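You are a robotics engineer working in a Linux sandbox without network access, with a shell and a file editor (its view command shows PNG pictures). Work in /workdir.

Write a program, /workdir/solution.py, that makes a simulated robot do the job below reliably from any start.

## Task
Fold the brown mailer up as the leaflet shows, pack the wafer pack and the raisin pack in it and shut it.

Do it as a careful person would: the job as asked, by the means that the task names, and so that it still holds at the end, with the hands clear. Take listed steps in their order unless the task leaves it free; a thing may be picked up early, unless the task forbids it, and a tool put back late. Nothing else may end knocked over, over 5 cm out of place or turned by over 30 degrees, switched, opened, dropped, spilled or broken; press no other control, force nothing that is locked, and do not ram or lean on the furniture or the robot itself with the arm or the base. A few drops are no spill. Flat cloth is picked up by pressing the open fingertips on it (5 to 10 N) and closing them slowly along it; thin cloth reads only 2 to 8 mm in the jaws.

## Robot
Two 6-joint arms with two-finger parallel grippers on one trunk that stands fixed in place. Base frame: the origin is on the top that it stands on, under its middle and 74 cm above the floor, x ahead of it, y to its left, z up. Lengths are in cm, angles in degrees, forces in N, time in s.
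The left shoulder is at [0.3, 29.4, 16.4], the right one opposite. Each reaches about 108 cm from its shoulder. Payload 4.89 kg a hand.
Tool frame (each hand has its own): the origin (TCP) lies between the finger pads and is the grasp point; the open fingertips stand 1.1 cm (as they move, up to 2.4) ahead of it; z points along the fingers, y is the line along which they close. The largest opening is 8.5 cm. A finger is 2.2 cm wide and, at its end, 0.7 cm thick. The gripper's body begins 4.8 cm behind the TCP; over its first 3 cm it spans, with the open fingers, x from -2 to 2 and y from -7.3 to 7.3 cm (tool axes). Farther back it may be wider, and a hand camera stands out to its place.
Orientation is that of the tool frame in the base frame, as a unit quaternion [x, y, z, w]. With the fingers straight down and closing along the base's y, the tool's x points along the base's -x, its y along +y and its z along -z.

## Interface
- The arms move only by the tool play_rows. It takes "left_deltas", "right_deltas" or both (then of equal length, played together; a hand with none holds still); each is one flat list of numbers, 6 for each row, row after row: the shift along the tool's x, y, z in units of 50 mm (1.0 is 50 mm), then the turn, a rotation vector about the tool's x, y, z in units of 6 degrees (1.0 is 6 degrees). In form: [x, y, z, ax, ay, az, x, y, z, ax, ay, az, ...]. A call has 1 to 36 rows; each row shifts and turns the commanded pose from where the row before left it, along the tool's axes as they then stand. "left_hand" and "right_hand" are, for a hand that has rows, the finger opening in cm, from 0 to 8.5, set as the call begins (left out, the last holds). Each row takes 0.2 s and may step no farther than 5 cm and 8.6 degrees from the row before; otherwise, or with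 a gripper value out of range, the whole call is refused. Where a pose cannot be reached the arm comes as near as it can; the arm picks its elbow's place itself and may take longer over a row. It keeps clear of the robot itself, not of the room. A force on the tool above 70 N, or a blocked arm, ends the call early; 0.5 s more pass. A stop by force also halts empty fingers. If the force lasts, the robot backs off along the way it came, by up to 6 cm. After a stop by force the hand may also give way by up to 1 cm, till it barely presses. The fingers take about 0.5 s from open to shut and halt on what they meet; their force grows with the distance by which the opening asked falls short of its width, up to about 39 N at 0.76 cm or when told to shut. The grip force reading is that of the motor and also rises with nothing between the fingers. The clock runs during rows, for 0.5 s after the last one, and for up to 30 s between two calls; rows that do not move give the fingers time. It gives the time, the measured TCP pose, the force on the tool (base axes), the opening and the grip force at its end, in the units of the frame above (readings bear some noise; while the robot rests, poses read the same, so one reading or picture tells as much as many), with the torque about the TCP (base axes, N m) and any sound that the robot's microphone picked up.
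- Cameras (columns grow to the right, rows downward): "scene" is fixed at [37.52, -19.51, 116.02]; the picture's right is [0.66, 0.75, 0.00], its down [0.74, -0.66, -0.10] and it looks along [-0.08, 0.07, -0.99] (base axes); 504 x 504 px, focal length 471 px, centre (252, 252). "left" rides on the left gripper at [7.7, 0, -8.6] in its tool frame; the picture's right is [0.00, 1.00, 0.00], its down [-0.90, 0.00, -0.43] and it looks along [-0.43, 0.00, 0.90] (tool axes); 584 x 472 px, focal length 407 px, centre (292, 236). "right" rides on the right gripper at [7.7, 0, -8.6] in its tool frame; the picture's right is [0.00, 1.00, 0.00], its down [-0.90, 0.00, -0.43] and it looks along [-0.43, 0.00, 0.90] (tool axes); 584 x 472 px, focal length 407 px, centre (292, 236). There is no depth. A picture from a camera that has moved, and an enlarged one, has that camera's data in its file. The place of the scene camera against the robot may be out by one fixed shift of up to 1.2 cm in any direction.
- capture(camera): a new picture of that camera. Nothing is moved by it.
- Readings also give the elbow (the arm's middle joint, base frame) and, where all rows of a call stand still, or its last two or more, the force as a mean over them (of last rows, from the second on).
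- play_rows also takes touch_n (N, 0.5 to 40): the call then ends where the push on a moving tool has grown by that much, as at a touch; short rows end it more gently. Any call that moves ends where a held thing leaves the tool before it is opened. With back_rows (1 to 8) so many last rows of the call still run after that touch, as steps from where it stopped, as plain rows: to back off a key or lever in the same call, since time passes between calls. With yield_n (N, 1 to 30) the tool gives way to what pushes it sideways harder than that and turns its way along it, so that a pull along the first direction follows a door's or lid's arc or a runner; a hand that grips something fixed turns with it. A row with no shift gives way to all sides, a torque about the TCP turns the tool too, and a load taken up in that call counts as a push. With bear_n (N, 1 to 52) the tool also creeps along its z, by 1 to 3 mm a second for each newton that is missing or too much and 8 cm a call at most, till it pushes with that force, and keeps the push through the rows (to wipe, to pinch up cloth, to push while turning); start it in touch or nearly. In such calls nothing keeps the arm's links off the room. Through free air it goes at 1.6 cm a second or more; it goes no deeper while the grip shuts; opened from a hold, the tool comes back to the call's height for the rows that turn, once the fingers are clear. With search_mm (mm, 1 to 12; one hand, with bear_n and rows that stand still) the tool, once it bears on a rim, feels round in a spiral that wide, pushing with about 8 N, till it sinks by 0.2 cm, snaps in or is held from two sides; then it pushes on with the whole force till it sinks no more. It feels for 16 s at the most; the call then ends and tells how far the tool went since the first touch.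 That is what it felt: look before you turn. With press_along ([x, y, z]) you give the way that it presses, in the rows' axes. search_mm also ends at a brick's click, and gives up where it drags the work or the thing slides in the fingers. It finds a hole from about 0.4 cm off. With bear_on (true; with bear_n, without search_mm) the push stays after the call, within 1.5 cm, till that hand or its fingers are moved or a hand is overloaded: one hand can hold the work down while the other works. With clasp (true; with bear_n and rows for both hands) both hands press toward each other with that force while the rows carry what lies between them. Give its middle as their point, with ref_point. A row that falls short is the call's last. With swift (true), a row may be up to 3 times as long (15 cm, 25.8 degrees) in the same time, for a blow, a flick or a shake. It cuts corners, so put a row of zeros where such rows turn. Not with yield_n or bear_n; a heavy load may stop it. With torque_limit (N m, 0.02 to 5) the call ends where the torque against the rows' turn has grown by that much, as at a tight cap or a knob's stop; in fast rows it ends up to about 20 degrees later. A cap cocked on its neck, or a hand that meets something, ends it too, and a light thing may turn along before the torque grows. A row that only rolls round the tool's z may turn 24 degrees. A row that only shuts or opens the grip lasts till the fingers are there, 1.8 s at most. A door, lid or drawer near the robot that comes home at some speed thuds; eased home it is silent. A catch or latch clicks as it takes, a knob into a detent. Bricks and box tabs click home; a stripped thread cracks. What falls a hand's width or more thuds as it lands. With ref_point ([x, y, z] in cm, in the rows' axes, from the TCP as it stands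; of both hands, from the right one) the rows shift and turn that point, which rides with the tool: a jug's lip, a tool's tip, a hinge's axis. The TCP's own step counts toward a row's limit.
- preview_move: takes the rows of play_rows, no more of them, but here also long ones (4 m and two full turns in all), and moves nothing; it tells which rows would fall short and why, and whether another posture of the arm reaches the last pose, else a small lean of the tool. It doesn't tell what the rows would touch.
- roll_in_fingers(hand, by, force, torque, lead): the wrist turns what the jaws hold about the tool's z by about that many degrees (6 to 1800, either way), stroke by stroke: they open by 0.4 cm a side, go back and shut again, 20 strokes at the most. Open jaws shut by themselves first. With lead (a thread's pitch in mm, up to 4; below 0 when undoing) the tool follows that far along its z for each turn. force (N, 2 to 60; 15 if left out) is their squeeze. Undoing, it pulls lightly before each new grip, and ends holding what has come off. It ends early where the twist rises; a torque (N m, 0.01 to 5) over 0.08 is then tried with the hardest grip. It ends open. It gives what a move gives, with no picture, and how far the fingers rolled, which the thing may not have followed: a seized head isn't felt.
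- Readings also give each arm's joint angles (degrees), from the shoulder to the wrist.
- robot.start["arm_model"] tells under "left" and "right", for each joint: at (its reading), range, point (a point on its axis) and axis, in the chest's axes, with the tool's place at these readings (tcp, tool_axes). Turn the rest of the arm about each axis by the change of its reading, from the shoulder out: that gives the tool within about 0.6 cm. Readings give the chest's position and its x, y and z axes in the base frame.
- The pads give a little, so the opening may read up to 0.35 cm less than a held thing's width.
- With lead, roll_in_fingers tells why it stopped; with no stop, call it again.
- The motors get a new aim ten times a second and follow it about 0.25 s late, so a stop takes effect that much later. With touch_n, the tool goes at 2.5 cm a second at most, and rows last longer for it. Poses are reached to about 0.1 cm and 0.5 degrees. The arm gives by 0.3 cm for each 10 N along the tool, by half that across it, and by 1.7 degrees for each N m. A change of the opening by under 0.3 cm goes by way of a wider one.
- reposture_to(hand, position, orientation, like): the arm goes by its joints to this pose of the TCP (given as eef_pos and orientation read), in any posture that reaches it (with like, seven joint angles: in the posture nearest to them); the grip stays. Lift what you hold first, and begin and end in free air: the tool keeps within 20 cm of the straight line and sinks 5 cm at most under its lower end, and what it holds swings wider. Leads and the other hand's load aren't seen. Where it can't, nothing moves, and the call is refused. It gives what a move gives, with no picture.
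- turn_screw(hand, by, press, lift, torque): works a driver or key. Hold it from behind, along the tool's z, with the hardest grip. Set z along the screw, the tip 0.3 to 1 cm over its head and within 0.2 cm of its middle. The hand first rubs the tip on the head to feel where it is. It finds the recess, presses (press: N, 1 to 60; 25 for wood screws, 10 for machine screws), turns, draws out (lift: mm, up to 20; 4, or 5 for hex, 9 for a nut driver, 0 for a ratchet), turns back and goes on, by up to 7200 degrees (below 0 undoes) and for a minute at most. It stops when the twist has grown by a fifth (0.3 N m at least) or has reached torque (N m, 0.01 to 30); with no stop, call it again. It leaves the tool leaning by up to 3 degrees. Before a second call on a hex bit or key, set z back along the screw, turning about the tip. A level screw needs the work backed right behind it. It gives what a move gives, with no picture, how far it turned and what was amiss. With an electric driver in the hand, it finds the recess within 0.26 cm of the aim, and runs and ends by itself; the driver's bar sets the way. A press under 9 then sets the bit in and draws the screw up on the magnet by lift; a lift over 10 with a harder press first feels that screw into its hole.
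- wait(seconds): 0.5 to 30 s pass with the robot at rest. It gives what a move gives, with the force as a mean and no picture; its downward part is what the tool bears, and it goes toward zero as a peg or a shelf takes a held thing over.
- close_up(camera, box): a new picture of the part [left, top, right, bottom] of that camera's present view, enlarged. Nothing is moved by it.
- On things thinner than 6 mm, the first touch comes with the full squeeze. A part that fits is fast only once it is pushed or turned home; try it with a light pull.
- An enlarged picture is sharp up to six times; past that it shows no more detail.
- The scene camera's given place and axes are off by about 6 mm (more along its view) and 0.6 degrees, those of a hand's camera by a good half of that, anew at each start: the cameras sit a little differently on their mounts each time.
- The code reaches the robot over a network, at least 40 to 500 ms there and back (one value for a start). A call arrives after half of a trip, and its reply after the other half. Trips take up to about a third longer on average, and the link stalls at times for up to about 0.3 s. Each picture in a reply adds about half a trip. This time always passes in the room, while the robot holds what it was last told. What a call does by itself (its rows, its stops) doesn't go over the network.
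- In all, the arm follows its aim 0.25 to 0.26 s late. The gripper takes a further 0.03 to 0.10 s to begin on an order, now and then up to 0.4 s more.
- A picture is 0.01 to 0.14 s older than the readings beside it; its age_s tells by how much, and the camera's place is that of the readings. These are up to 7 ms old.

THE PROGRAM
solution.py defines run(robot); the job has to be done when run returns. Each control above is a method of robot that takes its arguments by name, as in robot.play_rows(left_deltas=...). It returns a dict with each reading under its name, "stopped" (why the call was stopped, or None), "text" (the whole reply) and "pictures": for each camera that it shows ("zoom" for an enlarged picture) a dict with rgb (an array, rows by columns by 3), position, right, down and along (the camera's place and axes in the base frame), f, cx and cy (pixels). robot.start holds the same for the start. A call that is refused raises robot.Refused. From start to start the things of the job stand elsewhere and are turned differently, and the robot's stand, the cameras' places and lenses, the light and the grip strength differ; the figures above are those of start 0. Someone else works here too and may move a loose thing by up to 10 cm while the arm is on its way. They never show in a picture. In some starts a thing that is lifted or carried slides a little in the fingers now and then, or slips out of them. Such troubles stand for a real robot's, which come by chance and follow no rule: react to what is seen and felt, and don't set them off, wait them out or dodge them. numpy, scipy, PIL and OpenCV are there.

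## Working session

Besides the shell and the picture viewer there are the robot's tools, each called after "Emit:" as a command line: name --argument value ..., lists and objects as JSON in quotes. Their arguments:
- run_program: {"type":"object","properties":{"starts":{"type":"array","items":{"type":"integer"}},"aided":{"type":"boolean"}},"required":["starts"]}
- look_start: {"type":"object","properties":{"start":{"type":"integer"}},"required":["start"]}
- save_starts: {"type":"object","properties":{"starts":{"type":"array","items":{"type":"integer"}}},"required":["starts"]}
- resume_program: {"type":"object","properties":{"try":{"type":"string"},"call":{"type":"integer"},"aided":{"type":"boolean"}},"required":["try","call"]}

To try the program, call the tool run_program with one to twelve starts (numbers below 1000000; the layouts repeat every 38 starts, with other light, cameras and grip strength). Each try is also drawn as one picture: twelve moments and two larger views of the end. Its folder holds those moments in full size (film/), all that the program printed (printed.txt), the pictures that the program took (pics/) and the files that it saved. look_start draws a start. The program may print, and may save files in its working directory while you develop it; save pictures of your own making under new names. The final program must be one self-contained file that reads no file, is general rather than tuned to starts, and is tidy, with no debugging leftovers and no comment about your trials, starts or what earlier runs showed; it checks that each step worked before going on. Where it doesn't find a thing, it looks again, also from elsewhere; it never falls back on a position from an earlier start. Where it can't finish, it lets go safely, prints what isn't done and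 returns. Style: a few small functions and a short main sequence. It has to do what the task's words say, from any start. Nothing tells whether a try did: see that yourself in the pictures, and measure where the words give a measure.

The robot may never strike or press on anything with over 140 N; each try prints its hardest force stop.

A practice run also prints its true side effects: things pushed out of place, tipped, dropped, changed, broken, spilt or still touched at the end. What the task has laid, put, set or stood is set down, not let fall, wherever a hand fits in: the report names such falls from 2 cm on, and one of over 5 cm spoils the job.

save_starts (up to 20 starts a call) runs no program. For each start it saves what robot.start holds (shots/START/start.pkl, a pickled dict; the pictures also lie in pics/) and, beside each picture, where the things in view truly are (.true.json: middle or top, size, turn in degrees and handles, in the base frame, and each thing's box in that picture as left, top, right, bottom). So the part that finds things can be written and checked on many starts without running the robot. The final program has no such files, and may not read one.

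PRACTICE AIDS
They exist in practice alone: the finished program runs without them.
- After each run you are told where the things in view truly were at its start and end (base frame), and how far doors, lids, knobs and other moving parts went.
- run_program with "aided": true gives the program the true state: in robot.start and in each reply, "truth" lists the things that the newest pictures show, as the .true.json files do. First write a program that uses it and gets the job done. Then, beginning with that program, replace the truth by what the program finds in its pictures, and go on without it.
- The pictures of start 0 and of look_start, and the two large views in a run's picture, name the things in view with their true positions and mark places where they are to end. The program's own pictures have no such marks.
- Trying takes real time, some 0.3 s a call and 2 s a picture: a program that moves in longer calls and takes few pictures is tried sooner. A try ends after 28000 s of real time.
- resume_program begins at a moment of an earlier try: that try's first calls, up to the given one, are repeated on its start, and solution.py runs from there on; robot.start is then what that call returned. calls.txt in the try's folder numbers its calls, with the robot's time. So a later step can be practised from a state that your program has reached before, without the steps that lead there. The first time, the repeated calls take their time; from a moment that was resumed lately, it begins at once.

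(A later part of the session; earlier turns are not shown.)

Emit:
resume_program --try "runs/062_start5" --call 74 --aided true

```text
start 5: the program ran to its end; ended at 303 s after 83 calls; force stops 0; side effects: mailer front is still touched; picture: runs/063_start5/film.png
truly, at the start (base frame, cm): brown mailer middle [29.7, -0.6, 0.2], turned 94.0 degrees; wafer pack middle [29.3, -33.9, 0.9], turned 156.0 degrees; brown mailer inside top [29.3, -0.7, 0.3], turned 94.0 degrees; raisin pack middle [23.6, 42.6, 0.9], turned -154.0 degrees; brown mailer right front ear middle [37.5, 11.4, 0.2], turned to -0.0 degrees (shut 90.0, open 0.0); brown mailer right inner wall middle [28.3, 18.7, 0.2], turned to 0.0 degrees (shut 90.0, open 0.0); brown mailer right wall top middle [28.6, 15.3, 0.2], turned to 0.0 degrees (shut 90.0, open 0.0); brown mailer left front ear middle [39.1, -11.5, 0.2], turned to -0.0 degrees (shut 90.0, open 0.0); brown mailer right outer wall middle [28.8, 11.8, 0.2], turned to -0.0 degrees (shut 90.0, open 0.0); brown mailer front wall middle [38.4, 0.0, 0.2], turned to 0.0 degrees (shut 90.0, open 0.0); brown mailer left inner wall middle [31.0, -20.0, 0.2], turned to 0.0 degrees (shut 90.0, open 0.0); brown mailer left wall top middle [30.8, -16.6, 0.2], turned to 0.0 degrees (shut 90.0, open 0.0); brown mailer left outer wall middle [30.6, -13.1, 0.2], turned to -0.0 degrees (shut 90.0, open 0.0); brown mailer right back ear middle [20.2, 10.2, 0.2], turned to 0.0 degrees (shut 90.0, open 0.0)
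truly, at the end (base frame, cm): brown mailer middle [24.5, 15.5, 0.2], turned 95.0 degrees; wafer pack middle [29.3, -33.9, 0.9], turned 156.0 degrees; brown mailer inside top [24.1, 15.4, 0.3], turned 95.0 degrees; brown mailer front wall middle [30.1, 15.9, 3.3], turned to 90.8 degrees (shut 90.0, open 0.0); brown mailer left lid wing middle [19.8, 6.1, 12.4], turned to 69.8 degrees (shut 90.0, open 0.0); brown mailer left front ear middle [28.7, 5.6, 3.1], turned to 62.6 degrees (shut 90.0, open 0.0); brown mailer right outer wall middle [23.5, 27.9, 0.2], turned to 0.7 degrees (shut 90.0, open 0.0); brown mailer left back ear middle [21.7, 4.8, 3.2], turned to 54.4 degrees (shut 90.0, open 0.0); brown mailer left outer wall middle [25.5, 3.0, 0.2], turned to 0.4 degrees (shut 90.0, open 0.0); brown mailer right wall top middle [23.3, 31.4, 0.2], turned to -0.0 degrees (shut 90.0, open 0.0); brown mailer back wall middle [18.9, 15.0, 3.3], turned to 89.0 degrees (shut 90.0, open 0.0); brown mailer left wall top middle [25.8, -0.5, 0.2], turned to -0.8 degrees (shut 90.0, open 0.0); brown mailer lid middle [17.0, 14.9, 11.7], turned to -17.8 degrees (shut 90.0, open 0.0); brown mailer left inner wall middle [26.0, -3.3, 2.0], turned to 35.6 degrees (shut 90.0, open 0.0); brown mailer right inner wall middle [23.0, 34.8, 0.3], turned to -0.0 degrees (shut 90.0, open 0.0); brown mailer right lid wing middle [16.5, 25.4, 11.8], turned to 8.0 degrees (shut 90.0, open 0.0)
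truly, parts that move: brown mailer right front ear turns from 90 (shut) to 0 (open) degrees: -0 at the start, -70.8 to -0 on the way, -34.3 at the end; brown mailer right inner wall turns from 90 (shut) to 0 (open) degrees: 0 at the start, 0 to 0 on the way, -0 at the end; brown mailer right wall top turns from 90 (shut) to 0 (open) degrees: 0 at the start, 0 to 0 on the way, -0 at the end; brown mailer left front ear turns from 90 (shut) to 0 (open) degrees: -0 at the start, -70.8 to 147.2 on the way, 62.6 at the end; brown mailer right outer wall turns from 90 (shut) to 0 (open) degrees: -0 at the start, -0 to 1.8 on the way, 0.7 at the end; brown mailer front wall turns from 90 (shut) to 0 (open) degrees: 0 at the start, 0 to 160.5 on the way, 90.8 at the end; brown mailer left inner wall turns from 90 (shut) to 0 (open) degrees: 0 at the start, 0 to 57.7 on the way, 35.6 at the end; brown mailer left wall top turns from 90 (shut) to 0 (open) degrees: 0 at the start, -1.4 to 6.3 on the way, -0.8 at the end
 r:25.1,12.3,10.9 e-0.1,0.1,-0.1 F-0,-1,-0 o5.04 |  
[42] off r:26.3,-3.1,16.4 e0.0,0.1,0.1 F0,-1,0 o5.04 |  liw=36
[44] (15.2, 8.6, 10) r:26.1,-2.2,10.3 e-0.0,-0.0,-0.0 F0,0,-0 o4.36 | M24.3,15.5,94 
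[45] (10.6, 9.8, 15) r:25.8,2.3,11.3 e-0.1,0.1,-0.0 F-0,0,-1 o4.36 |  
[46] (7.7, 8.6, 22) r:25.6,5.1,9.8 e-0.1,0.1,-0.0 F-0,-0,0 o4.36 | M24.3,15.4,94 
[47] (6.9, 7.3, 25) r:25.6,5.8,8.4 e0.0,0.1,-0.0 F0,1,0 o4.36 |  
[48] (6.6, 5.8, 15) r:25.6,6.3,7.3 e-0.0,0.0,-0.0 F-1,0,-1 o4.36 |  llw=74
[49] (7.0, 4.7, 5) r:25.5,6.2,6.7 e-0.1,0.1,-0.0 F1,0,-0 o4.36 | M24.4,15.4,94 llw=89
[50] o 3.2 r:25.5,6.5,6.5 e-0.1,0.1,-0.0 F-0,-1,1 o3.15 |  llw=105
[51] o 2.2 r:25.4,6.5,6.3 e-0.2,0.1,0.0 F-1,-0,-1 o2.16 |  lfe=80
[52] o 1.4 r:25.4,6.5,6.1 e-0.1,0.1,-0.0 F0,-1,-0 o1.37 |  lfe=84
[53] o 0 r:25.4,6.5,6.1 e-0.1,0.1,0.1 F-1,-2,2 o0.27 |  lfe=90
[56] leaned r:23.2,6.5,5.1 e-0.1,0.1,-0.0 F1,0,1 o0.0 | M24.3,15.5,93 bw=87 lbe=56 lfe=75 llw=70
[58] seat 2.4 r:23.2,6.4,4.3 e-0.1,0.1,0.0 F0,0,0 o1.07 |  lbe=53
[59] seat 2.0 r:23.1,6.4,4.0 e-0.2,0.1,0.0 F-1,0,2 o1.07 |  
[60] seat 1.6 r:23.1,6.5,3.8 e-0.2,0.2,0.3 F-5,-3,12 o1.12 |  
[61] seat 1.2 r:23.1,6.5,3.8 e-0.2,0.2,0.6 F-7,-2,22 o1.12 |  
[62] seat 0.8 r:23.1,6.5,3.7 e-0.1,0.1,1.0 F-10,-2,31 o1.12 |  
[63] pinch r:23.0,6.5,3.3 e-0.2,0.2,0.6 F-10,-1,23 o0.0 | M24.5,15.4,94 bw=89 lbe=56 lfe=84
[65] seat 0.7 r:22.9,6.5,3.0 e-0.4,0.1,0.5 F-7,-2,14 o1.14 |  lbe=45 lfe=75
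[66] seat 0.3 r:23.0,6.4,2.9 e-0.3,0.1,0.7 F-12,-6,25 o1.14 | M24.6,15.4,94 
[67] seat -0.1 r:23.0,6.4,2.9 e-0.3,0.1,1.1 F-16,-5,38 o1.02 | M24.6,15.4,95 lbe=47
[68] pinch r:23.1,6.4,2.9 e-0.2,0.1,1.1 F-13,-5,37 o0.0 | M24.7,15.3,95 lbe=53 lfe=79
[70] seat -0.3 r:23.2,6.3,2.7 e-0.2,-0.0,1.1 F-13,-7,38 o1.21 | M24.7,15.4,95 lbe=46 lfe=72
[71] pinch r:23.2,6.4,2.8 e-0.2,0.0,1.2 F-13,-8,41 o0.0 |  lbe=52 lfe=78
[73] seat -0.4 r:23.2,6.3,2.7 e-0.2,-0.1,1.2 F-12,-8,42 o1.21 |  lbe=46 lfe=72
[74] pinch r:23.3,6.3,2.8 e-0.2,-0.1,1.3 F-12,-13,45 o0.07 | M24.7,15.4,96 lbe=50 lfe=74
[76] seat -0.6 r:23.3,6.4,2.7 e-0.1,-0.1,1.4 F-11,-10,44 o1.2 |  lbe=46 lfe=71
[77] pinch r:23.3,6.4,2.8 e-0.1,-0.0,1.5 F-12,-13,48 o0.02 |  lbe=52 lfe=76
[79] seat -0.8 r:23.3,6.4,2.7 e-0.1,-0.1,1.5 F-10,-15,50 o1.2 |  lbe=45 lfe=70
[80] pinch r:23.3,6.5,2.7 e-0.1,0.1,1.5 F-13,-10,51 o0.0 | M24.8,15.4,96 lbe=52 lfe=78
[83] seated l:29.6,22.4,4.2 e0.3,0.1,-1.8 F3,4,22 o0.31 r:27.4,6.8,11.0 e-0.1,0.1,-0.1 F1,0,-0 o3.02 | M24.5,15.5,95 bw=89 fw=91 lbe=54 lfe=63 llw=70 lid=-18 rbe=-31 rfe=-34
```

```bash
cd /workdir; cut -c1-200 runs/063_start5/printed.txt | sed -n 1,40p
```

```text
[0] start l:36.4,13.2,16.8 e0.0,0.0,0.0 F0,-0,-0 o0.0 r:25.7,-0.7,1.6 e0.0,0.0,0.0 F-4,-4,38 o8.6 | M27.5,16.1,84 bw=88 fw=93 lbe=-32 lfe=-34 liw=2 lid=-18 rfe=-34 tf=2
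[2] over l:33.8,21.9,6.0 e0.0,0.4,0.0 F0,1,-0 o5.03 |  rbe=-32
[5] front pinched l:33.8,21.9,6.0 e0.0,0.4,-0.0 F-0,-0,0 o0.29 | M27.4,15.9,84 fw=90
[8] at S l:29.3,22.3,6.0 e0.0,0.0,0.0 F-8,4,34 o0.32 | M24.0,15.3,94 bw=93
[10] ear start r:13.7,0.7,3.3 e0.0,0.2,-0.2 F1,-1,1 o0.01 |  
[11] ear r:15.9,0.6,3.4 e0.0,0.1,-0.1 F-0,0,-0 o0.01 | M24.1,15.3,94 tilt1 lbe=-26
[12] ear r:17.7,0.6,3.6 e-0.1,0.0,-0.1 F-1,-1,-0 o0.01 |  lbe=-5
[13] ear r:19.8,0.7,4.1 e0.0,0.0,-0.2 F-2,-0,0 o0.01 | M24.1,15.3,94 tilt2 lbe=18
[14] ear r:21.8,1.5,5.0 e0.0,0.1,-0.0 F-0,-1,0 o0.01 | M24.2,15.3,94 tilt5 fw=94 lbe=42 row=2
[15] ear r:23.2,3.4,5.3 e0.1,0.0,0.0 F2,-7,0 o0.01 | M23.9,15.5,92 tilt2 bw=89 fw=91 lbe=75 llw=36
   ! the left upper arm leant on something, up to 7 N
[16] ear r:23.5,5.5,5.5 e-0.0,0.0,-0.0 F0,-2,-0 o0.01 | M23.9,15.5,92 tilt1 bw=85 lbe=97 llw=75 lid=-12
[17] ear r:23.4,7.2,5.5 e-0.1,-0.0,-0.1 F0,-2,-0 o0.01 |  lbe=118 llw=106 lid=-14
[18] ear r:22.6,8.8,5.4 e-0.1,0.0,-0.1 F2,-2,1 o0.01 |  bw=87 lbe=142 llw=139
[19] ear done r:25.2,1.9,10.6 e0.0,0.1,-0.1 F-1,-0,1 o0.01 | M24.1,15.4,93 tilt1 lbe=72 llw=70
[21] ear start r:35.5,5.4,5.7 e-0.0,-0.1,0.1 F-0,-0,-0 o0.01 |  rlw=9
[22] ear r:34.2,3.9,5.7 e0.1,-0.0,0.1 F0,1,0 o0.01 |  lfe=-31
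[23] ear r:32.4,3.0,5.8 e0.1,-0.0,0.1 F1,-1,1 o0.01 |  lfe=-5
[24] ear r:30.7,2.6,5.7 e0.1,-0.0,0.0 F-1,1,-0 o0.01 |  lfe=23
[25] ear r:28.6,3.2,5.6 e0.0,-0.1,-0.1 F1,-0,0 o0.01 | M24.1,15.4,93 lfe=54
[26] ear r:27.2,5.1,5.7 e0.0,-0.1,0.0 F0,-0,0 o0.01 | M24.2,15.4,93 lfe=90 llw=74
[27] ear r:26.8,6.5,5.7 e0.0,-0.1,-0.0 F-1,-1,-0 o0.01 | M24.2,15.4,93 tilt1 lfe=115 llw=92
[28] ear r:27.0,8.6,5.6 e0.1,-0.1,-0.1 F-1,-2,0 o0.01 | M24.2,15.4,93 bw=90 lfe=147 llw=123 lid=-17
[29] ear done r:29.1,2.8,11.7 e0.1,0.0,0.0 F-0,-0,-0 o0.01 |  lfe=75 llw=70
[33] landed 0.45 0.03 True r:26.2,-5.0,2.4 e-0.1,0.1,0.0 F-1,0,-0 o5.02 | M24.2,15.3,93 
[35] touch r:26.2,-4.6,2.4 e-0.0,-0.0,0.0 F-0,-2,2 o5.14 |  
[36] pressed -0.56 r:26.2,-4.4,2.3 e-0.1,-0.3,-0.0 F2,-14,5 o5.26 | M24.2,15.4,93 
[37] pressed -0.68 r:26.1,-4.4,2.3 e-0.1,-0.4,-0.0 F1,-16,4 o5.26 |  
edge 0.1
[38] arc r:25.9,-1.0,7.9 e-0.1,-0.1,0.2 F-1,-7,10 o5.19 | M24.3,15.5,93 liw=58 lwt=6
[39] again r:26.2,-3.8,2.6 e-0.1,0.2,-0.2 F0,1,-0 o5.04 |  liw=25 lwt=0
[40] rolled r:25.1,12.3,10.9 e-0.1,0.1,-0.1 F-0,-1,-0 o5.04 |  
[42] off r:26.3,-3.1,16.4 e0.0,0.1,0.1 F0,-1,0 o5.04 |  liw=36
[44] (15.2, 8.6, 10) r:26.1,-2.2,10.3 e-0.0,-0.0,-0.0 F0,0,-0 o4.36 | M24.3,15.5,94 
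[45] (10.6, 9.8, 15) r:25.8,2.3,11.3 e-0.1,0.1,-0.0 F-0,0,-1 o4.36 |  
[46] (7.7, 8.6, 22) r:25.6,5.1,9.8 e-0.1,0.1,-0.0 F-0,-0,0 o4.36 | M24.3,15.4,94 
[47] (6.9, 7.3, 25) r:25.6,5.8,8.4 e0.0,0.1,-0.0 F0,1,0 o4.36 |  
[48] (6.6, 5.8, 15) r:25.6,6.3,7.3 e-0.0,0.0,-0.0 F-1,0,-1 o4.36 |  llw=74
[49] (7.0, 4.7, 5) r:25.5,6.2,6.7 e-0.1,0.1,-0.0 F1,0,-0 o4.36 | M24.4,15.4,94 llw=89
[50] o 3.2 r:25.5,6.5,6.5 e-0.1,0.1,-0.0 F-0,-1,1 o3.15 |  llw=105
```

```bash
cd /workdir; ls; wc -l dev/*.py; cat solution.py; cat dev/main.py
```

```text
dev
pics
runs
shots
solution.py
start0
   25 dev/body.py
   41 dev/fold.py
   96 dev/geo.py
   13 dev/lay.py
  170 dev/lib.py
  141 dev/main.py
   49 dev/plan.py
   32 dev/seq.py
    8 dev/sheet.py
   25 dev/top.py
  600 total
import sys; sys.path.insert(0,'/workdir/dev')
from main import *
def run(robot):
    b=Bot(robot); b.show('start'); A,B='left','right'
    W=hold_front(b,A,flat(27.5,16.1,84),station(B))
    ears(b,B,W); W=raise_side(b,B,W); curl_side(b,B,W); seat_side(b,B,W)
import sys; sys.path.insert(0,'/workdir/dev')
from seq import *
from plan import *
def mir(M,h):
    """the mailer's frame with +X toward that hand"""
    return M if (M[1,0]>0)==(h=='left') else M@FLIPX
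def rest(h): return T(down(90),(30,25,28)) if h=='left' else T(down(-90),(30,-25,28))
def follow(b,h,M):
    p=b.pose(h)[:3,3]
    return lambda:T(p=(b.pose(h)[:3,3]-p)*(1,1,0))@M
def hold_base(b,h,M,x,y,cam=-90,ln=0,high=27):
    G=M@tipped(lean(cam,cam,ln),(x,y,0.3+1.1*np.sin(np.radians(ln))),(0,0,tipz(8.5)))
    travel(b,h,up(0.5)@G,8.5,high); press(b,h,40); b.show('held',[h]); return follow(b,h,M)
def land(b,h,at,high):
    """sets the fingertip on the table just beyond the card's edge"""
    x=0.45; travel(b,h,at(x,1.3),5,high)
    for _ in range(6):
        b.go(**{h:at(x,0.7)}); r=b.go(**{h:at(x,-0.3)},cm=0.12,kw=dict(touch_n=3))
        z=b.pose(h)[2,3]-at(x,0)[2,3]; b.show(f'landed {x:.2f} {z:.2f} {bool(r["stopped"])}',[h])
        if r['stopped'] and z<0.18: return x,z
        b.go(**{h:at(x,0.7)}); x+=0.35 if r['stopped'] else -0.3
    raise RuntimeError('no edge')
def scoop(b,h,F,c,L,high=27,N=16):
    for _ in range(3):
        at=lambda x,z:pad(F,c,(L+x,z),6)
        x,z=land(b,h,at,high); high=1; f=0
        b.go(**{h:at(x,z-0.06)}); b.go(**{h:at(x-1.6,z-0.06)},cm=0.15,kw=dict(touch_n=8)); b.show('touch',[h])
        x=F[:3,0]@(b.cmd[h][:3,3]-at(0,0)[:3,3])
        for _ in range(5):
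            x-=min(0.5,(N+1-f)/21)
            b.play({h:b.line(h,at(x,z-0.06),0.2)+[at(x,z-0.06)]*2}); f=b.force(h)@F[:3,0]; b.show(f'pressed {x:.2f}',[h])
            if f>N-1.5 or b.pose(h)[2,3]-at(0,z)[2,3]>0.2: break
        if f<N-1.5: continue
        P=f/21; F=F@T(p=(x+P,0,0)); print('edge',round(x+P,2))
        arc=lambda a,r:pad(F,c,(0,z+0.12)+r*cs(a)+0.12*cs(a-90),6)
        b.play({h:[arc(a,L-np.interp(a,(0,10,30,68),(P,P+0.12,P+0.12,0.7*P))) for a in (2,5,8,11,14,17,20,26,32,38,44,50,56,62,68)]}); b.show('arc',[h])
        held=np.linalg.norm(b.force(h))>3
        b.go(**{h:[arc(66,L+0.8),arc(45,L+1.3),arc(20,L+1.1)]+[edge_at(F,c,(0,HZ),L,25)]*int(held)},cm=1.5); b.show('again',[h])
        if held: return F
    raise RuntimeError('no scoop')
def take(b,h,F,c,L,over=()):
    b.go(**{h:[edge_at(F,c,(0,HZ),L,a) for a in (37,50,62,74,85,*over)]},cm=1.2); b.show('up',[h])
    if over: b.wait(3); b.show('waited',[h])
    G=pad(F,c,(0,HZ+L-2.6),0,0.3,0)
    b.go(**{h:[edge_at(F,c,(0,HZ),L,a) for a in (*over[-2::-1],85,62)]+[G]},cm=1.5); b.show('centred',[h]); grip(b,h,0,3); b.show('pinched',[h])
    assert b.last[h+'_opening']>0.1
    return G
def crease_pose(F,cam,ln,a,r=4.8):
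    half=1.1 if cam==0 else 0.7
    p=np.array((0,HZ))+r*cs(a)+(0.15+half*abs(np.sin(np.radians(a+ln))))*cs(a-90)
    return F@tipped(lean(cam,0,ln),(p[0],0,p[1]))
def crease(b,h,wall,cam,leans,top=156):
    """wall(): the hinge's frame as it is now"""
    P=lambda a:crease_pose(wall(),cam,np.interp(a,(100,135),leans),a)
    b.go(**{h:[P(a) for a in (55,70,85,100,115,130,140) if a>90 or cam]},cm=1.2); b.show('140',[h])
    a=top
    for _ in range(5):
        b.play({h:b.line(h,P(a),0.3)+[P(a)]*3}); e=(np.linalg.inv(wall())@b.pose(h)-np.linalg.inv(wall())@P(top))[[0,2],3]@cs(top-90)
        b.show(f'top {a:.0f} short {np.degrees(e/4.8):.1f}',[h])
        if e<0.12 or np.linalg.norm(b.force(h))>40: break
        a+=min(5,np.degrees(e/4.8)+1)
    b.wait(2); b.show('waited',[h])
    b.go(**{h:[P(a) for a in (145,130,115,100,85,70)]},cm=1.5); b.show('creased',[h])
def swung(F,deg): return F@T(p=(0,0,HZ))@T(Ry(-deg))@T(p=(0,0,-HZ))@np.linalg.inv(F)
def fetch(b,A,B,M,L):
    W=mir(M,A)
    hold_base(b,B,W,-4,6,180,20,12)
    F=scoop(b,A,W@flat(6,-5.65,-90),1,6.22,12); G=take(b,A,F,1,6.22)
    carry(b,A,B,F,G,L)
def carry(b,A,B,F,G,L):
    b.wait(2); G=swung(F,-36)@G; b.go(cm=1,deg=5,**{A:G}); b.show('relaxed',[A])
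    travel(b,B,T(down(-90),(25,-12,15)),high=15)
    b.go(cm=1.5,deg=4,**{A:L@np.linalg.inv(b.mailer())@G}); b.show('at L')
    grip(b,A,4); b.go(**{A:b.cmd[A]@T(p=(0,0,-5))}); travel(b,A,up(14)@pad(mir(L,A)@flat(-3,22.89,90),-1,(6.66,0),6),high=15); b.show('let go')
def back_wall(b,A,B,M):
    W=hold_base(b,B,mir(M,A),-3.5,-2.5,-90,35,15); W0=W()
    F=scoop(b,A,W0@flat(-3,22.89,90),-1,5.66,15); G=take(b,A,F,-1,5.66)
    K=lambda l:T(p=W0[:3,:3]@(0,*(17.24*cs(l)-(17.24,0))))@G
    b.go(cm=1.5,**{A:[K(l) for l in (10,20,35,55,75,88,100,108)]}); b.show('lifted'); b.wait(3)
    b.go(cm=2,**{A:[K(l) for l in (88,75,65)]}); grip(b,A,5); b.shift(A,(0,0,7)); b.show('free',[A])
    return back_push(b,A,W)
def back_push(b,A,W):
    X0=-5; S=lambda y,z,ln=12:W()@tipped(lean(90,90,ln),(X0,y,z))
    travel(b,A,S(26,9),0,26); b.go(**{A:[S(24,4.5),S(18,4.5,5)]},cm=2); b.show('behind',[A]); b.go(**{A:S(10,4.5,0)},cm=2); b.show('behind',[A])
    crease(b,A,lambda:W()@flat(X0,5.65,90),0,(0,30))
    b.go(**{A:[S(19,4.5,0),S(24,9),S(24,26)]}); b.show('out')
    return W()
def front_crease(b,A,B,W):
    W=hold_base(b,B,W,-16.5,0,180,20,27); wall=lambda:W()@flat(-2,-5.65,-90)
    travel(b,A,crease_pose(wall(),90,20,25,7),0,30); crease(b,A,wall,90,(20,20)); b.shift(A,(0,0,10)); b.show('front done')
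def opening(b):
    M=b.mailer(); A,B='left','right'
    for h in H: travel(b,h,rest(h))
    fetch(b,A,B,M,flat(27,16,84))
    W=back_wall(b,A,B,b.mailer()); front_crease(b,A,B,W)

def tilt(out,front,cam=0): return Rx(front)@Ry(out)@down(cam)
BACK_EAR=[(12.8,11.3,1.6,36,0),(13.0,9.2,1.6,36,0),(13.1,7.4,1.8,36,4),(13.2,5.7,2.3,34,13),(12.75,3.95,3,27,20),(11.3,2.55,3.2,17,20),(9.7,1.95,3.3,8,19),(8.2,1.9,3.3,2,19),(6.6,2.65,3.3,0,20)]
FRONT_EAR=[(10.6,-10.6,3.3,5,3),(12.0,-9,3.3,5,3),(12.8,-7.1,3.3,5,3),(13,-5.4,3.3,5,3),(12.2,-3.5,3.3,5,3),(10.3,-2.25,3.3,5,3),(8.8,-1.85,3.3,5,3),(6.8,-2.3,3.3,3,0)]
def keys(K): return [tipped(tilt(o,f),(x,y,z)) for x,y,z,o,f in K]
def ears(b,h,W):
    for n,(K,high) in enumerate(((keys(BACK_EAR),27),(keys(FRONT_EAR),10))):
        travel(b,h,W()@T(p=(2,0,5))@K[0],0,high); b.go(**{h:W()@K[0]}); b.show('ear start',[h])
        for k in K[1:]: b.go(cm=1,**{h:W()@k}); b.show('ear',[h])
        b.go(cm=1.5,**{h:[W()@k for k in (K[-2],K[-3],K[-4],K[-4]@T(p=(0,0,-6)))]}); b.show('ear done',[h])
HOLD=tipped(lean(180,180,20),(-5.2,-5.65,3.8))
def hold_front(b,h,M,S):
    W=mir(M,OTHER[h]); travel(b,h,W@HOLD,5,27); b.show('over',[h])
    travel(b,OTHER[h],rest(OTHER[h]))
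    grip(b,h,0,3); b.show('front pinched',[h]); W=mir(S,OTHER[h])
    b.go(cm=1.5,deg=4,**{h:W@HOLD}); press(b,h,35); b.show('at S',[h])
    return follow(b,h,W)
ROLL=[(0,37),(0,50),(4,65),(15,85),(32,102),(50,120),(70,140),(90,160)]
def roll_pose(W,al,th):
    return edge_at(W@flat(9.33,-0.7,0),-1,np.array((0,HZ))+6.98*cs(al),6.17,th)
CURL=[(19.5,13,10),(19.3,8.3,10),(15.2,8.6,10),(10.6,9.8,15),(7.7,8.6,22),(6.9,7.3,25),(6.6,5.8,15),(7.0,4.7,5)]
def seat_pose(z): return tipped(lean(-90,-90,36),(9.0,3.0,z))
def raise_side(b,h,W):
    W0=W(); F=scoop(b,h,W0@flat(16.31,-0.7,0),-1,6.17,14); e=(np.linalg.inv(W0)@F)[0,3]-16.31
    V=lambda:W()@T(p=(e,0,0))
    b.go(cm=0.9,**{h:[roll_pose(V(),*k) for k in ROLL]}); b.show('rolled',[h]); b.wait(1)
    b.go(cm=2,**{h:[V()@jawo(x,z,5,5) for x,z in ((9,13),(14,14.5),(21,14))]}); b.show('off',[h])
    return V
def curl_side(b,h,W):
    b.go(grip={h:4.3},**{h:[W()@jaw(*k,4.3) for k in CURL[:2]]})
    for k in CURL[2:]: b.go(cm=0.8,**{h:W()@jaw(*k,4.3)}); b.show(str(k),[h])
    for o,z in ((3.2,4.2),(2.2,3.9),(1.4,3.7),(0,3.6)):
        b.go(cm=0.3,grip={h:o},**{h:W()@jawc(9.05,z,0,o)}); b.show(f'o {o}',[h])
def seat_side(b,h,W):
    grip(b,h,2); b.go(cm=0.8,deg=5,**{h:W()@seat_pose(3.2)}); grip(b,h,0,3); b.show('leaned',[h]); grip(b,h,1.05,3); z=2.4
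    for k in range(12):
        r=b.go(cm=0.2,**{h:W()@seat_pose(z)}); b.show(f'seat {z:.1f}',[h])
        if 'click' in r['text']: break
        if b.force(h)[2]<30: z-=0.4
        else:
            r=grip(b,h,0,3); b.show('pinch',[h])
            if 'click' in r['text']: break
            r=grip(b,h,1.05,3); z-=0.15
            if 'click' in r['text']: break
    b.go(cm=0.5,grip={h:3},**{h:W()@seat_pose(3.5)}); b.go(**{h:W()@seat_pose(3.5)@T(p=(0,0,-7))}); b.show('seated')
def station(h): return flat(24,-15.5,86) if h=='left' else flat(24,15.5,94)
```

```bash
cd /workdir; cat dev/lib.py; cat dev/fold.py; cat dev/seq.py
```

```text
import numpy as np, json, time
from scipy.spatial.transform import Rotation as Rot
np.set_printoptions(precision=2, suppress=True, linewidth=160)
H=('left','right')
def T(R=np.eye(3),p=(0,0,0)):
    M=np.eye(4); M[:3,:3]=R; M[:3,3]=p; return M
def unit(v):
    v=np.asarray(v,float); return v/np.linalg.norm(v)
def rot(axis,deg): return Rot.from_rotvec(unit(axis)*np.radians(deg)).as_matrix()
def Rz(d): return rot((0,0,1),d)
def aim(z,x):
    z=unit(z); x=np.asarray(x,float); x=unit(x-z*(x@z)); return np.column_stack([x,np.cross(z,x),z])
def down(camdir):
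    a=np.radians(camdir); return aim((0,0,-1),(np.cos(a),np.sin(a),0))
def proper(G): return G@S4 if np.linalg.det(G[:3,:3])<0 else G
def interp(A,B,t):
    w=Rot.from_matrix(A[:3,:3].T@B[:3,:3]).as_rotvec()
    return T(A[:3,:3]@Rot.from_rotvec(w*t).as_matrix(),A[:3,3]+(B[:3,3]-A[:3,3])*t)
def nsteps(A,B,cm,deg):
    w=np.degrees(Rot.from_matrix(A[:3,:3].T@B[:3,:3]).magnitude())
    return max(1,int(np.ceil(max(np.linalg.norm(B[:3,3]-A[:3,3])/cm,w/deg))))
def row(A,B):
    return list(A[:3,:3].T@(B[:3,3]-A[:3,3])/5)+list(np.degrees(Rot.from_matrix(A[:3,:3].T@B[:3,:3]).as_rotvec())/6)
S4=np.diag([1.,-1,1,1])
R0=np.array([[-1.,0,0],[0,0,-1],[0,-1,0]])
LIM=np.array([[-170,170],[-95,112],[2,164],[-66,273],[-170,170],[-175,175]])
def Rx(d):
    c,s=np.cos(np.radians(d)),np.sin(np.radians(d)); return np.array([[1,0,0],[0,c,-s],[0,s,c]])
def Ry(d):
    c,s=np.cos(np.radians(d)),np.sin(np.radians(d)); return np.array([[c,0,s],[0,1,0],[-s,0,c]])
def Rz(d):
    c,s=np.cos(np.radians(d)),np.sin(np.radians(d)); return np.array([[c,-s,0],[s,c,0],[0,0,1]])
def chain(h,q):
    A=T(Rz(-q[0]),(6,42,16.4)); B=A@T(Ry(q[1]),(0,-13.8,0)); C=B@T(Ry(q[2]),(0,13.1,42.5))
    D=C@T(Ry(-q[3]),(0,0,39.2)); E=D@T(Rx(q[4]),(10,-12.7,0)); F=E@T(Ry(q[5])@R0,(0,-24.2,0))
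    return [X if h=='left' else S4@X@S4 for X in (A,B,C,D,E,F)]
def fk(h,q): return chain(h,q)[-1]
def ik(h,P,flip=False):
    if h=='right': P=S4@P@S4
    W=P[:3,3]-24.2*P[:3,2]-(6,42,16.4); r2=W[0]**2+W[1]**2-13.4**2
    if r2<=0: return None
    r=np.sqrt(r2); q1=(np.degrees(np.arctan2(-13.4,r)-np.arctan2(W[1],W[0]))+180)%360-180
    R=Rz(q1)@P[:3,:3]; z=R[:,2]; sg=-1 if flip else 1
    q5=sg*np.degrees(np.arccos(np.clip(-z[1],-1,1))); phi=np.degrees(np.arctan2(-sg*z[0],-sg*z[2]))
    Y=Rx(-q5)@Ry(-phi)@R@R0.T; q6=np.degrees(np.arctan2(Y[0,2],Y[0,0]))
    u,v=r-10*np.cos(np.radians(phi)),W[2]+10*np.sin(np.radians(phi))
    c=(u*u+v*v-42.5**2-39.2**2)/(2*42.5*39.2)
    if abs(c)>1: return None
    e=np.arccos(c); q2=np.degrees(np.arctan2(u,v)-np.arctan2(39.2*np.sin(e),42.5+39.2*c))
    return np.array([q1,q2,np.degrees(e),(q2+np.degrees(e)-phi+76)%360-76,q5,q6])
def notes(r):
    return ' | '.join(l for l in r['text'].split('\n') if not l.startswith(('stops so far','time_s','left_','right_','chest','left joints allow','right joints allow')))
class Bot:
    def __init__(s,robot):
        s.r=robot; s.take(robot.start); s.n=0; s.things={}; s.take(robot.start); s.cmd={h:s.pose(h) for h in H}
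    def take(s,r):
        if 'left_eef_pos' in r: s.last=r
        if hasattr(s,'things'):
            for t in r.get('truth') or []: s.things[t['name']]=t
        s.reply=r
        return r
    def pose(s,h): return T(Rot.from_quat(s.last[h+'_orientation']).as_matrix(),s.last[h+'_eef_pos'])
    def force(s,h): return np.array(s.last[h+'_contact_force'])
    def play(s,paths,grip={},**kw):
        n=max(len(p) for p in paths.values())
        cur={h:s.pose(h) for h in paths}
        for i in range(0,n,36):
            a=dict(kw)
            for h,p in paths.items():
                c=cur[h]=s.cmd[h]; rows=[]
                for k in range(i,min(n,i+36)):
                    B=proper(p[min(k,len(p)-1)]); rows+=row(c,B); c=B
                a[h+'_deltas']=[float(x) for x in rows]; s.cmd[h]=c
                if h in grip and i==0: a[h+'_hand']=float(grip[h])
            r=s.take(s.r.play_rows(**a)); s.n+=1
            x=' | '.join(t for t in notes(r).split(' | ') if not t.startswith('hardest press'))
            if x and 'as much as was asked' not in x: print('   !',x)
            if 'out of reach' in x or 'blocked' in x or 'passed its limit' in x: s.show('FAIL'); raise SystemExit
            if r['stopped'] and 'as much as was asked' in x:
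                for h in paths:
                    d=s.cmd[h][:3,3]-cur[h][:3,3]; s.cmd[h]=interp(cur[h],s.cmd[h],(s.pose(h)[:3,3]-cur[h][:3,3])@d/(d@d))
            elif r['stopped'] or 'bear_n' in kw or 'yield_n' in kw or 'out of reach' in x:
                for h in paths: s.cmd[h]=s.pose(h)
            if r['stopped'] or 'out of reach' in x: break
        return r
    def line(s,h,goals,cm=4,deg=7,start=None):
        c=s.cmd[h] if start is None else start; out=[]
        if isinstance(goals,np.ndarray): goals=[goals]
        for G in map(proper,goals):
            n=nsteps(c,G,cm,deg); out+=[interp(c,G,(k+1)/n) for k in range(n)]; c=G
        return out
    def go(s,cm=4,deg=7,grip={},kw={},**goals):
        return s.play({h:s.line(h,g,cm,deg) for h,g in goals.items()},grip,**kw)
    def q(s,h): return np.delete(s.last[h+'_joint angles'],2)
    def jline(s,h,goals):
        q=ik(h,s.cmd[h]); out=[]
        if isinstance(goals,np.ndarray): goals=[goals]
        for G in map(proper,goals):
            g=ik(h,G); assert g is not None and (g>LIM[:,0]).all() and (g<LIM[:,1]).all(),(h,g)
            n=1
            while True:
                seg=[fk(h,q+(g-q)*k/n) for k in range(n+1)]
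                if all(nsteps(a,b,4.2,7.5)==1 for a,b in zip(seg,seg[1:])): break
                n+=1
            out+=seg[1:]; q=g
        return out
    def jgo(s,grip={},**goals):
        return s.play({h:s.jline(h,g) for h,g in goals.items()},grip)
    def mailer(s):
        t=s.things['brown mailer']; return T(Rz(t['yaw']),t['centre'][:2]+[0])
    def wait(s,t): s.n+=1; return s.take(s.r.wait(seconds=t))
    def hold(s,h,n=10):
        return s.play({h:[s.cmd[h]]*5},bear_n=n,bear_on=True,press_along=fl(s.cmd[h][:3,:3].T@(0,0,-1)))
    def shift(s,h,d,**k):
        P=s.cmd[h].copy(); P[:3,3]+=d; return s.go(**{h:P},**k)
    def show(s,tag='',hs=H):
        tr={t['name']:t for t in s.reply.get('truth') or []}
        a=' '.join(f"{''.join(w[0] for w in n.split()[2:]) if 'lid'!=n.split()[-1] else 'lid'}={t['now']:.0f}" for n,t in sorted(tr.items()) if 'now' in t and abs(t['now'])>0.5)
        m=tr.get('brown mailer',{})
        f=lambda v,d=1:','.join(f'{x:.{d}f}' for x in v)
        now={''.join(w[0] for w in n.split()[2:]) if 'lid'!=n.split()[-1] else 'lid':round(t['now']) for n,t in sorted(tr.items()) if 'now' in t}
        old=s.__dict__.setdefault('angles',{}); a=' '.join(f'{k}={v}' for k,v in now.items() if abs(v-old.get(k,0))>1 or len(hs)>1 and abs(v)>1)
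        old.update({k:v for k,v in now.items() if abs(v-old.get(k,0))>1})
        ms=f"M{f(m['centre'][:2])},{m['yaw']:.0f}"+(f" tilt{m['tilt']}" if m.get('tilt') else '') if m else ''
        if ms==getattr(s,'ms',None): ms=''
        elif ms: s.ms=ms
        print(f"[{s.n}] {tag}",*[f"{h[0]}:{f(s.last[h+'_eef_pos'])} e{f(s.pose(h)[:3,3]-s.cmd[h][:3,3])} F{f(s.force(h),0)} o{s.last[h+'_opening']}" for h in hs],'|',ms,a)
TIP=2.38
def tipped(R,p,off=(0,0,TIP)):
    return T(R,np.asarray(p,float)-R@np.asarray(off,float))
def lean(cam,toward,deg):
    """fingers down, camera toward azimuth cam, then the wrist leans deg toward azimuth toward"""
    a=np.radians(toward)
    return rot((-np.sin(a),np.cos(a),0),deg)@down(cam)

def preview(b,**goals):
    a={}
    for h,G in goals.items(): a[h+'_deltas']=[float(x) for x in row(b.pose(h),G)]
    return b.r.preview_move(**a)
def fl(v): return [float(x) for x in v]
def tipz(o): return 2.38+5.7*(np.sqrt(1-(o/11.4-0.106)**2)-0.9944)
def project(c,P):
    d=np.asarray(P,float)-c['position']; z=d@np.asarray(c['along'])
    return np.stack([c['cx']+c['f']*(d@np.asarray(c['right']))/z,c['cy']+c['f']*(d@np.asarray(c['down']))/z],-1)
def loadpic(f):
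    from PIL import Image
    c=json.load(open(f[:-4]+'.json')); c['rgb']=np.array(Image.open(f).convert('RGB')); return c
def rectify(c,O,U,V,u0,u1,v0,v1,s,grid=0):
    import cv2
    u,v=np.meshgrid(np.arange(u0,u1,1/s),np.arange(v1,v0,-1/s))
    px=(project(c,np.asarray(O)+u[...,None]*np.asarray(U)+v[...,None]*np.asarray(V))-0.5).astype(np.float32)
    im=cv2.remap(c['rgb'],px[...,0],px[...,1],cv2.INTER_CUBIC)
    if grid:
        o=im.copy()
        for a in np.arange(np.ceil(u0/grid)*grid,u1,grid):
            x=int(round((a-u0)*s)); cv2.line(o,(x,0),(x,im.shape[0]),(0,255,255),1); cv2.putText(im,f'{a:g}',(x+1,12),0,0.4,(255,0,0),1)
        for a in np.arange(np.ceil(v0/grid)*grid,v1,grid):
            y=int(round((v1-a)*s)); cv2.line(o,(0,y),(im.shape[1],y),(0,255,255),1); cv2.putText(im,f'{a:g}',(1,y-1),0,0.4,(255,0,0),1)
        im=(im*0.75+o*0.25).astype(np.uint8)
    return im
def sync(b,*hs):
    for h in hs or H: b.cmd[h]=b.pose(h)
up=lambda z:T(p=(0,0,z))
def settle(b,h,G,cm=0.25):
    """reach G as measured"""
    b.go(**{h:G},cm=cm); sync(b,h); e=G[:3,3]-b.pose(h)[:3,3]
    if np.abs(e).max()>0.04: b.go(**{h:G},cm=cm)
def press(b,h,n):
    b.shift(h,(0,0,-0.7),cm=0.12); b.hold(h,n)
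def tipin(b,h,M,off): return (np.linalg.inv(M)@b.pose(h)@(*off,1))[:3]
import sys; sys.path.insert(0,'/workdir/dev')
from lib import *
HZ=0.2
FLIPX=np.diag([-1.,1,1,1])
OTHER={'left':'right','right':'left'}
def side(M,s):
    """maps poses written for the +X side to the base frame"""
    return (lambda G:M@G) if s>0 else (lambda G:M@FLIPX@G@S4)
def finger(cam,toward,deg,p,off=(0,0,TIP)): return tipped(lean(cam,toward,deg),p,off)
def grip(b,h,o,n=2): return b.play({h:[b.cmd[h]]*n},grip={h:o})
def lift(b,h,z=10):
    sync(b,h); b.shift(h,(0,0,z)); sync(b,h)
def hold_down(b,h,G,o=0,n=40,high=12):
    b.jgo(grip={h:o},**{h:up(high)@G}); b.go(**{h:up(0.5)@G}); press(b,h,n)
def edge_lift(b,h,W,length,top,P=0.7,hold=None):
    """W(G): poses in a frame whose origin is on the hinge (table level), flap along +X"""
    off=(-1.1,0,TIP); R=down(0); F=lambda x,z:W(tipped(R,(x,0,z),off))
    b.jgo(grip={h:0},**{h:F(length+1.0,10)}); b.go(**{h:F(length+1.0,1.0)}); sync(b,h); settle(b,h,F(length+1.0,0.1),0.15)
    r=b.go(**{h:F(length-1.0,0.1)},cm=0.15,kw=dict(touch_n=4))
    c=(np.linalg.inv(F(0,0))@b.pose(h))[:3,3]; e=c[0]; print('edge at',round(e,2),'z',round(-c[2],2),r['stopped'])
    arc=lambda a:(lambda r,t:F(r*np.cos(np.radians(a))-t*np.sin(np.radians(a)),HZ+r*np.sin(np.radians(a))+t*np.cos(np.radians(a))))(e-np.interp(a,(0,70,110,150),(P,P,0.4,0.25)),-0.12)
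    b.go(**{h:arc(0)},cm=0.2)
    b.play({h:[arc(a) for a in list(np.arange(2,20,3))+list(np.arange(20,top,6))+[top]]})
    return arc
EAR={-1:[(12.9,-9.0,1.2,-90,-90,15),(12.9,-7.5,1.2,-90,-90,15),(13.4,-5.8,1.2,-90,-60,20),(12.25,-3.2,1.2,-90,-30,25),(10,-1.9,1.2,-90,0,26),(8.2,-1.8,1.2,-90,26,24),(6.9,-2.3,1.2,-90,43,22),(6,-3,1.2,-90,55,19),(5.55,-3.55,1.2,-90,60,18)]}
def ear(b,h,W,sy):
    K=[W(finger(c,a,l,(x,y,z))) for x,y,z,c,a,l in EAR[sy]]
    b.jgo(grip={h:0},**{h:up(10)@K[0]}); b.go(**{h:K[0]})
    for i,k in enumerate(K[1:]): b.go(**{h:k},cm=0.8); b.show(f'ear{i}',[h])
    b.go(**{h:[K[-2],K[-3],K[-4],K[-5]]},cm=1); b.shift(h,(0,0,9)); b.show('ear done',[h])
def jaw(x,z,ln,o,y=-0.7):
    """inner fingertip at (x,z)"""
    return tipped(lean(-90,0,ln),(x,y,z),(0,o/2*-np.sign(down(-90)[0,1]),tipz(o)))
SG=np.sign(down(-90)[0,1])
def jawo(x,z,ln,o,y=-0.7):
    """outer fingertip (pad side) at (x,z)"""
    return tipped(lean(-90,0,ln),(x,y,z),(0,o/2*SG,tipz(o)))
def jawc(x,z,ln,o=0.3,y=-0.7):
    """middle between the fingertips at (x,z)"""
    return tipped(lean(-90,0,ln),(x,y,z),(0,0,tipz(o)))
def cs(a): return np.array([np.cos(np.radians(a)),np.sin(np.radians(a))])
import sys; sys.path.insert(0,'/workdir/dev')
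from fold import *
def flat(x,y,yaw): return T(Rz(yaw),(x,y,0))
def pad(F,c,p,ln=5,o=5,which=1):
    """tool across a crease: F has its origin on the crease and the flap along x; which: 1 outer tip, 0 middle, -1 inner tip at p=(x,z)"""
    R=lean(90*c,0,ln)
    return F@tipped(R,(p[0],0,p[1]),(0,which*o/2*np.sign(R[0,1]),tipz(o)))
def edge_at(F,c,hinge,L,th,lap=2.2,o=5):
    return pad(F,c,np.asarray(hinge)+0.15*cs(th-90)+L*cs(th)-lap*cs(max(th,85)),5,o)
def scoop(b,h,F,c,L,P=0.5,N=14):
    """lifts the flap's edge with one pad, then takes it anew 2.2 cm up the pad; returns F moved onto the felt crease"""
    b.jgo(grip={h:5},**{h:pad(F,c,(L+1.0,10))}); b.go(**{h:pad(F,c,(L+1.0,1.0))}); sync(b,h); settle(b,h,pad(F,c,(L+1.0,0.06)),0.15)
    r=b.go(**{h:pad(F,c,(L-1.0,0.06))},cm=0.15,kw=dict(touch_n=4))
    e=F[:3,0]@(b.pose(h)[:3,3]-pad(F,c,(L,0))[:3,3]); print('edge off',round(e,2),bool(r['stopped'])); F=F@T(p=(e,0,0))
    arc=lambda a,r:pad(F,c,(0,HZ)+r*cs(a)+0.16*cs(a-90))
    for _ in range(3):
        b.play({h:b.line(h,arc(0,L-P),0.2)+[arc(0,L-P)]*2}); f=b.force(h)@F[:3,0]; b.show(f'pressed {P:.2f}',[h])
        if f>N-2.5: break
        P=min(P*N/max(f,1),P+0.5)
    b.play({h:[arc(a,L-np.interp(a,(30,68),(P,0.7*P))) for a in (2,5,8,11,14,17,20,26,32,38,44,50,56,62,68)]}); b.show('arc',[h])
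    b.go(**{h:[arc(66,L+0.8),arc(45,L+1.3),arc(20,L+1.1),edge_at(F,c,(0,HZ),L,25)]},cm=1.5); b.show('again',[h])
    return F
def take(b,h,F,c,L):
    """from the scoop on to a pinch on the upright flap"""
    b.go(**{h:[edge_at(F,c,(0,HZ),L,a) for a in (37,50,62,74,85)]},cm=1); b.show('up',[h])
    G=pad(F,c,(0,HZ+L-2.6),0,0.3,0)
    b.go(**{h:[edge_at(F,c,(0,HZ),L,62),G]},cm=1); b.show('centred',[h]); grip(b,h,0,3); b.show('pinched',[h])
    assert b.last[h+'_opening']>0.1
    return G
def hold_base(b,h,M,x,y,cam=-90,ln=0):
    G=M@tipped(lean(cam,cam,ln),(x,y,0.3+1.1*np.sin(np.radians(ln))),(0,0,tipz(8.5)))
    hold_down(b,h,G,8.5); b.show('held',[h])
```

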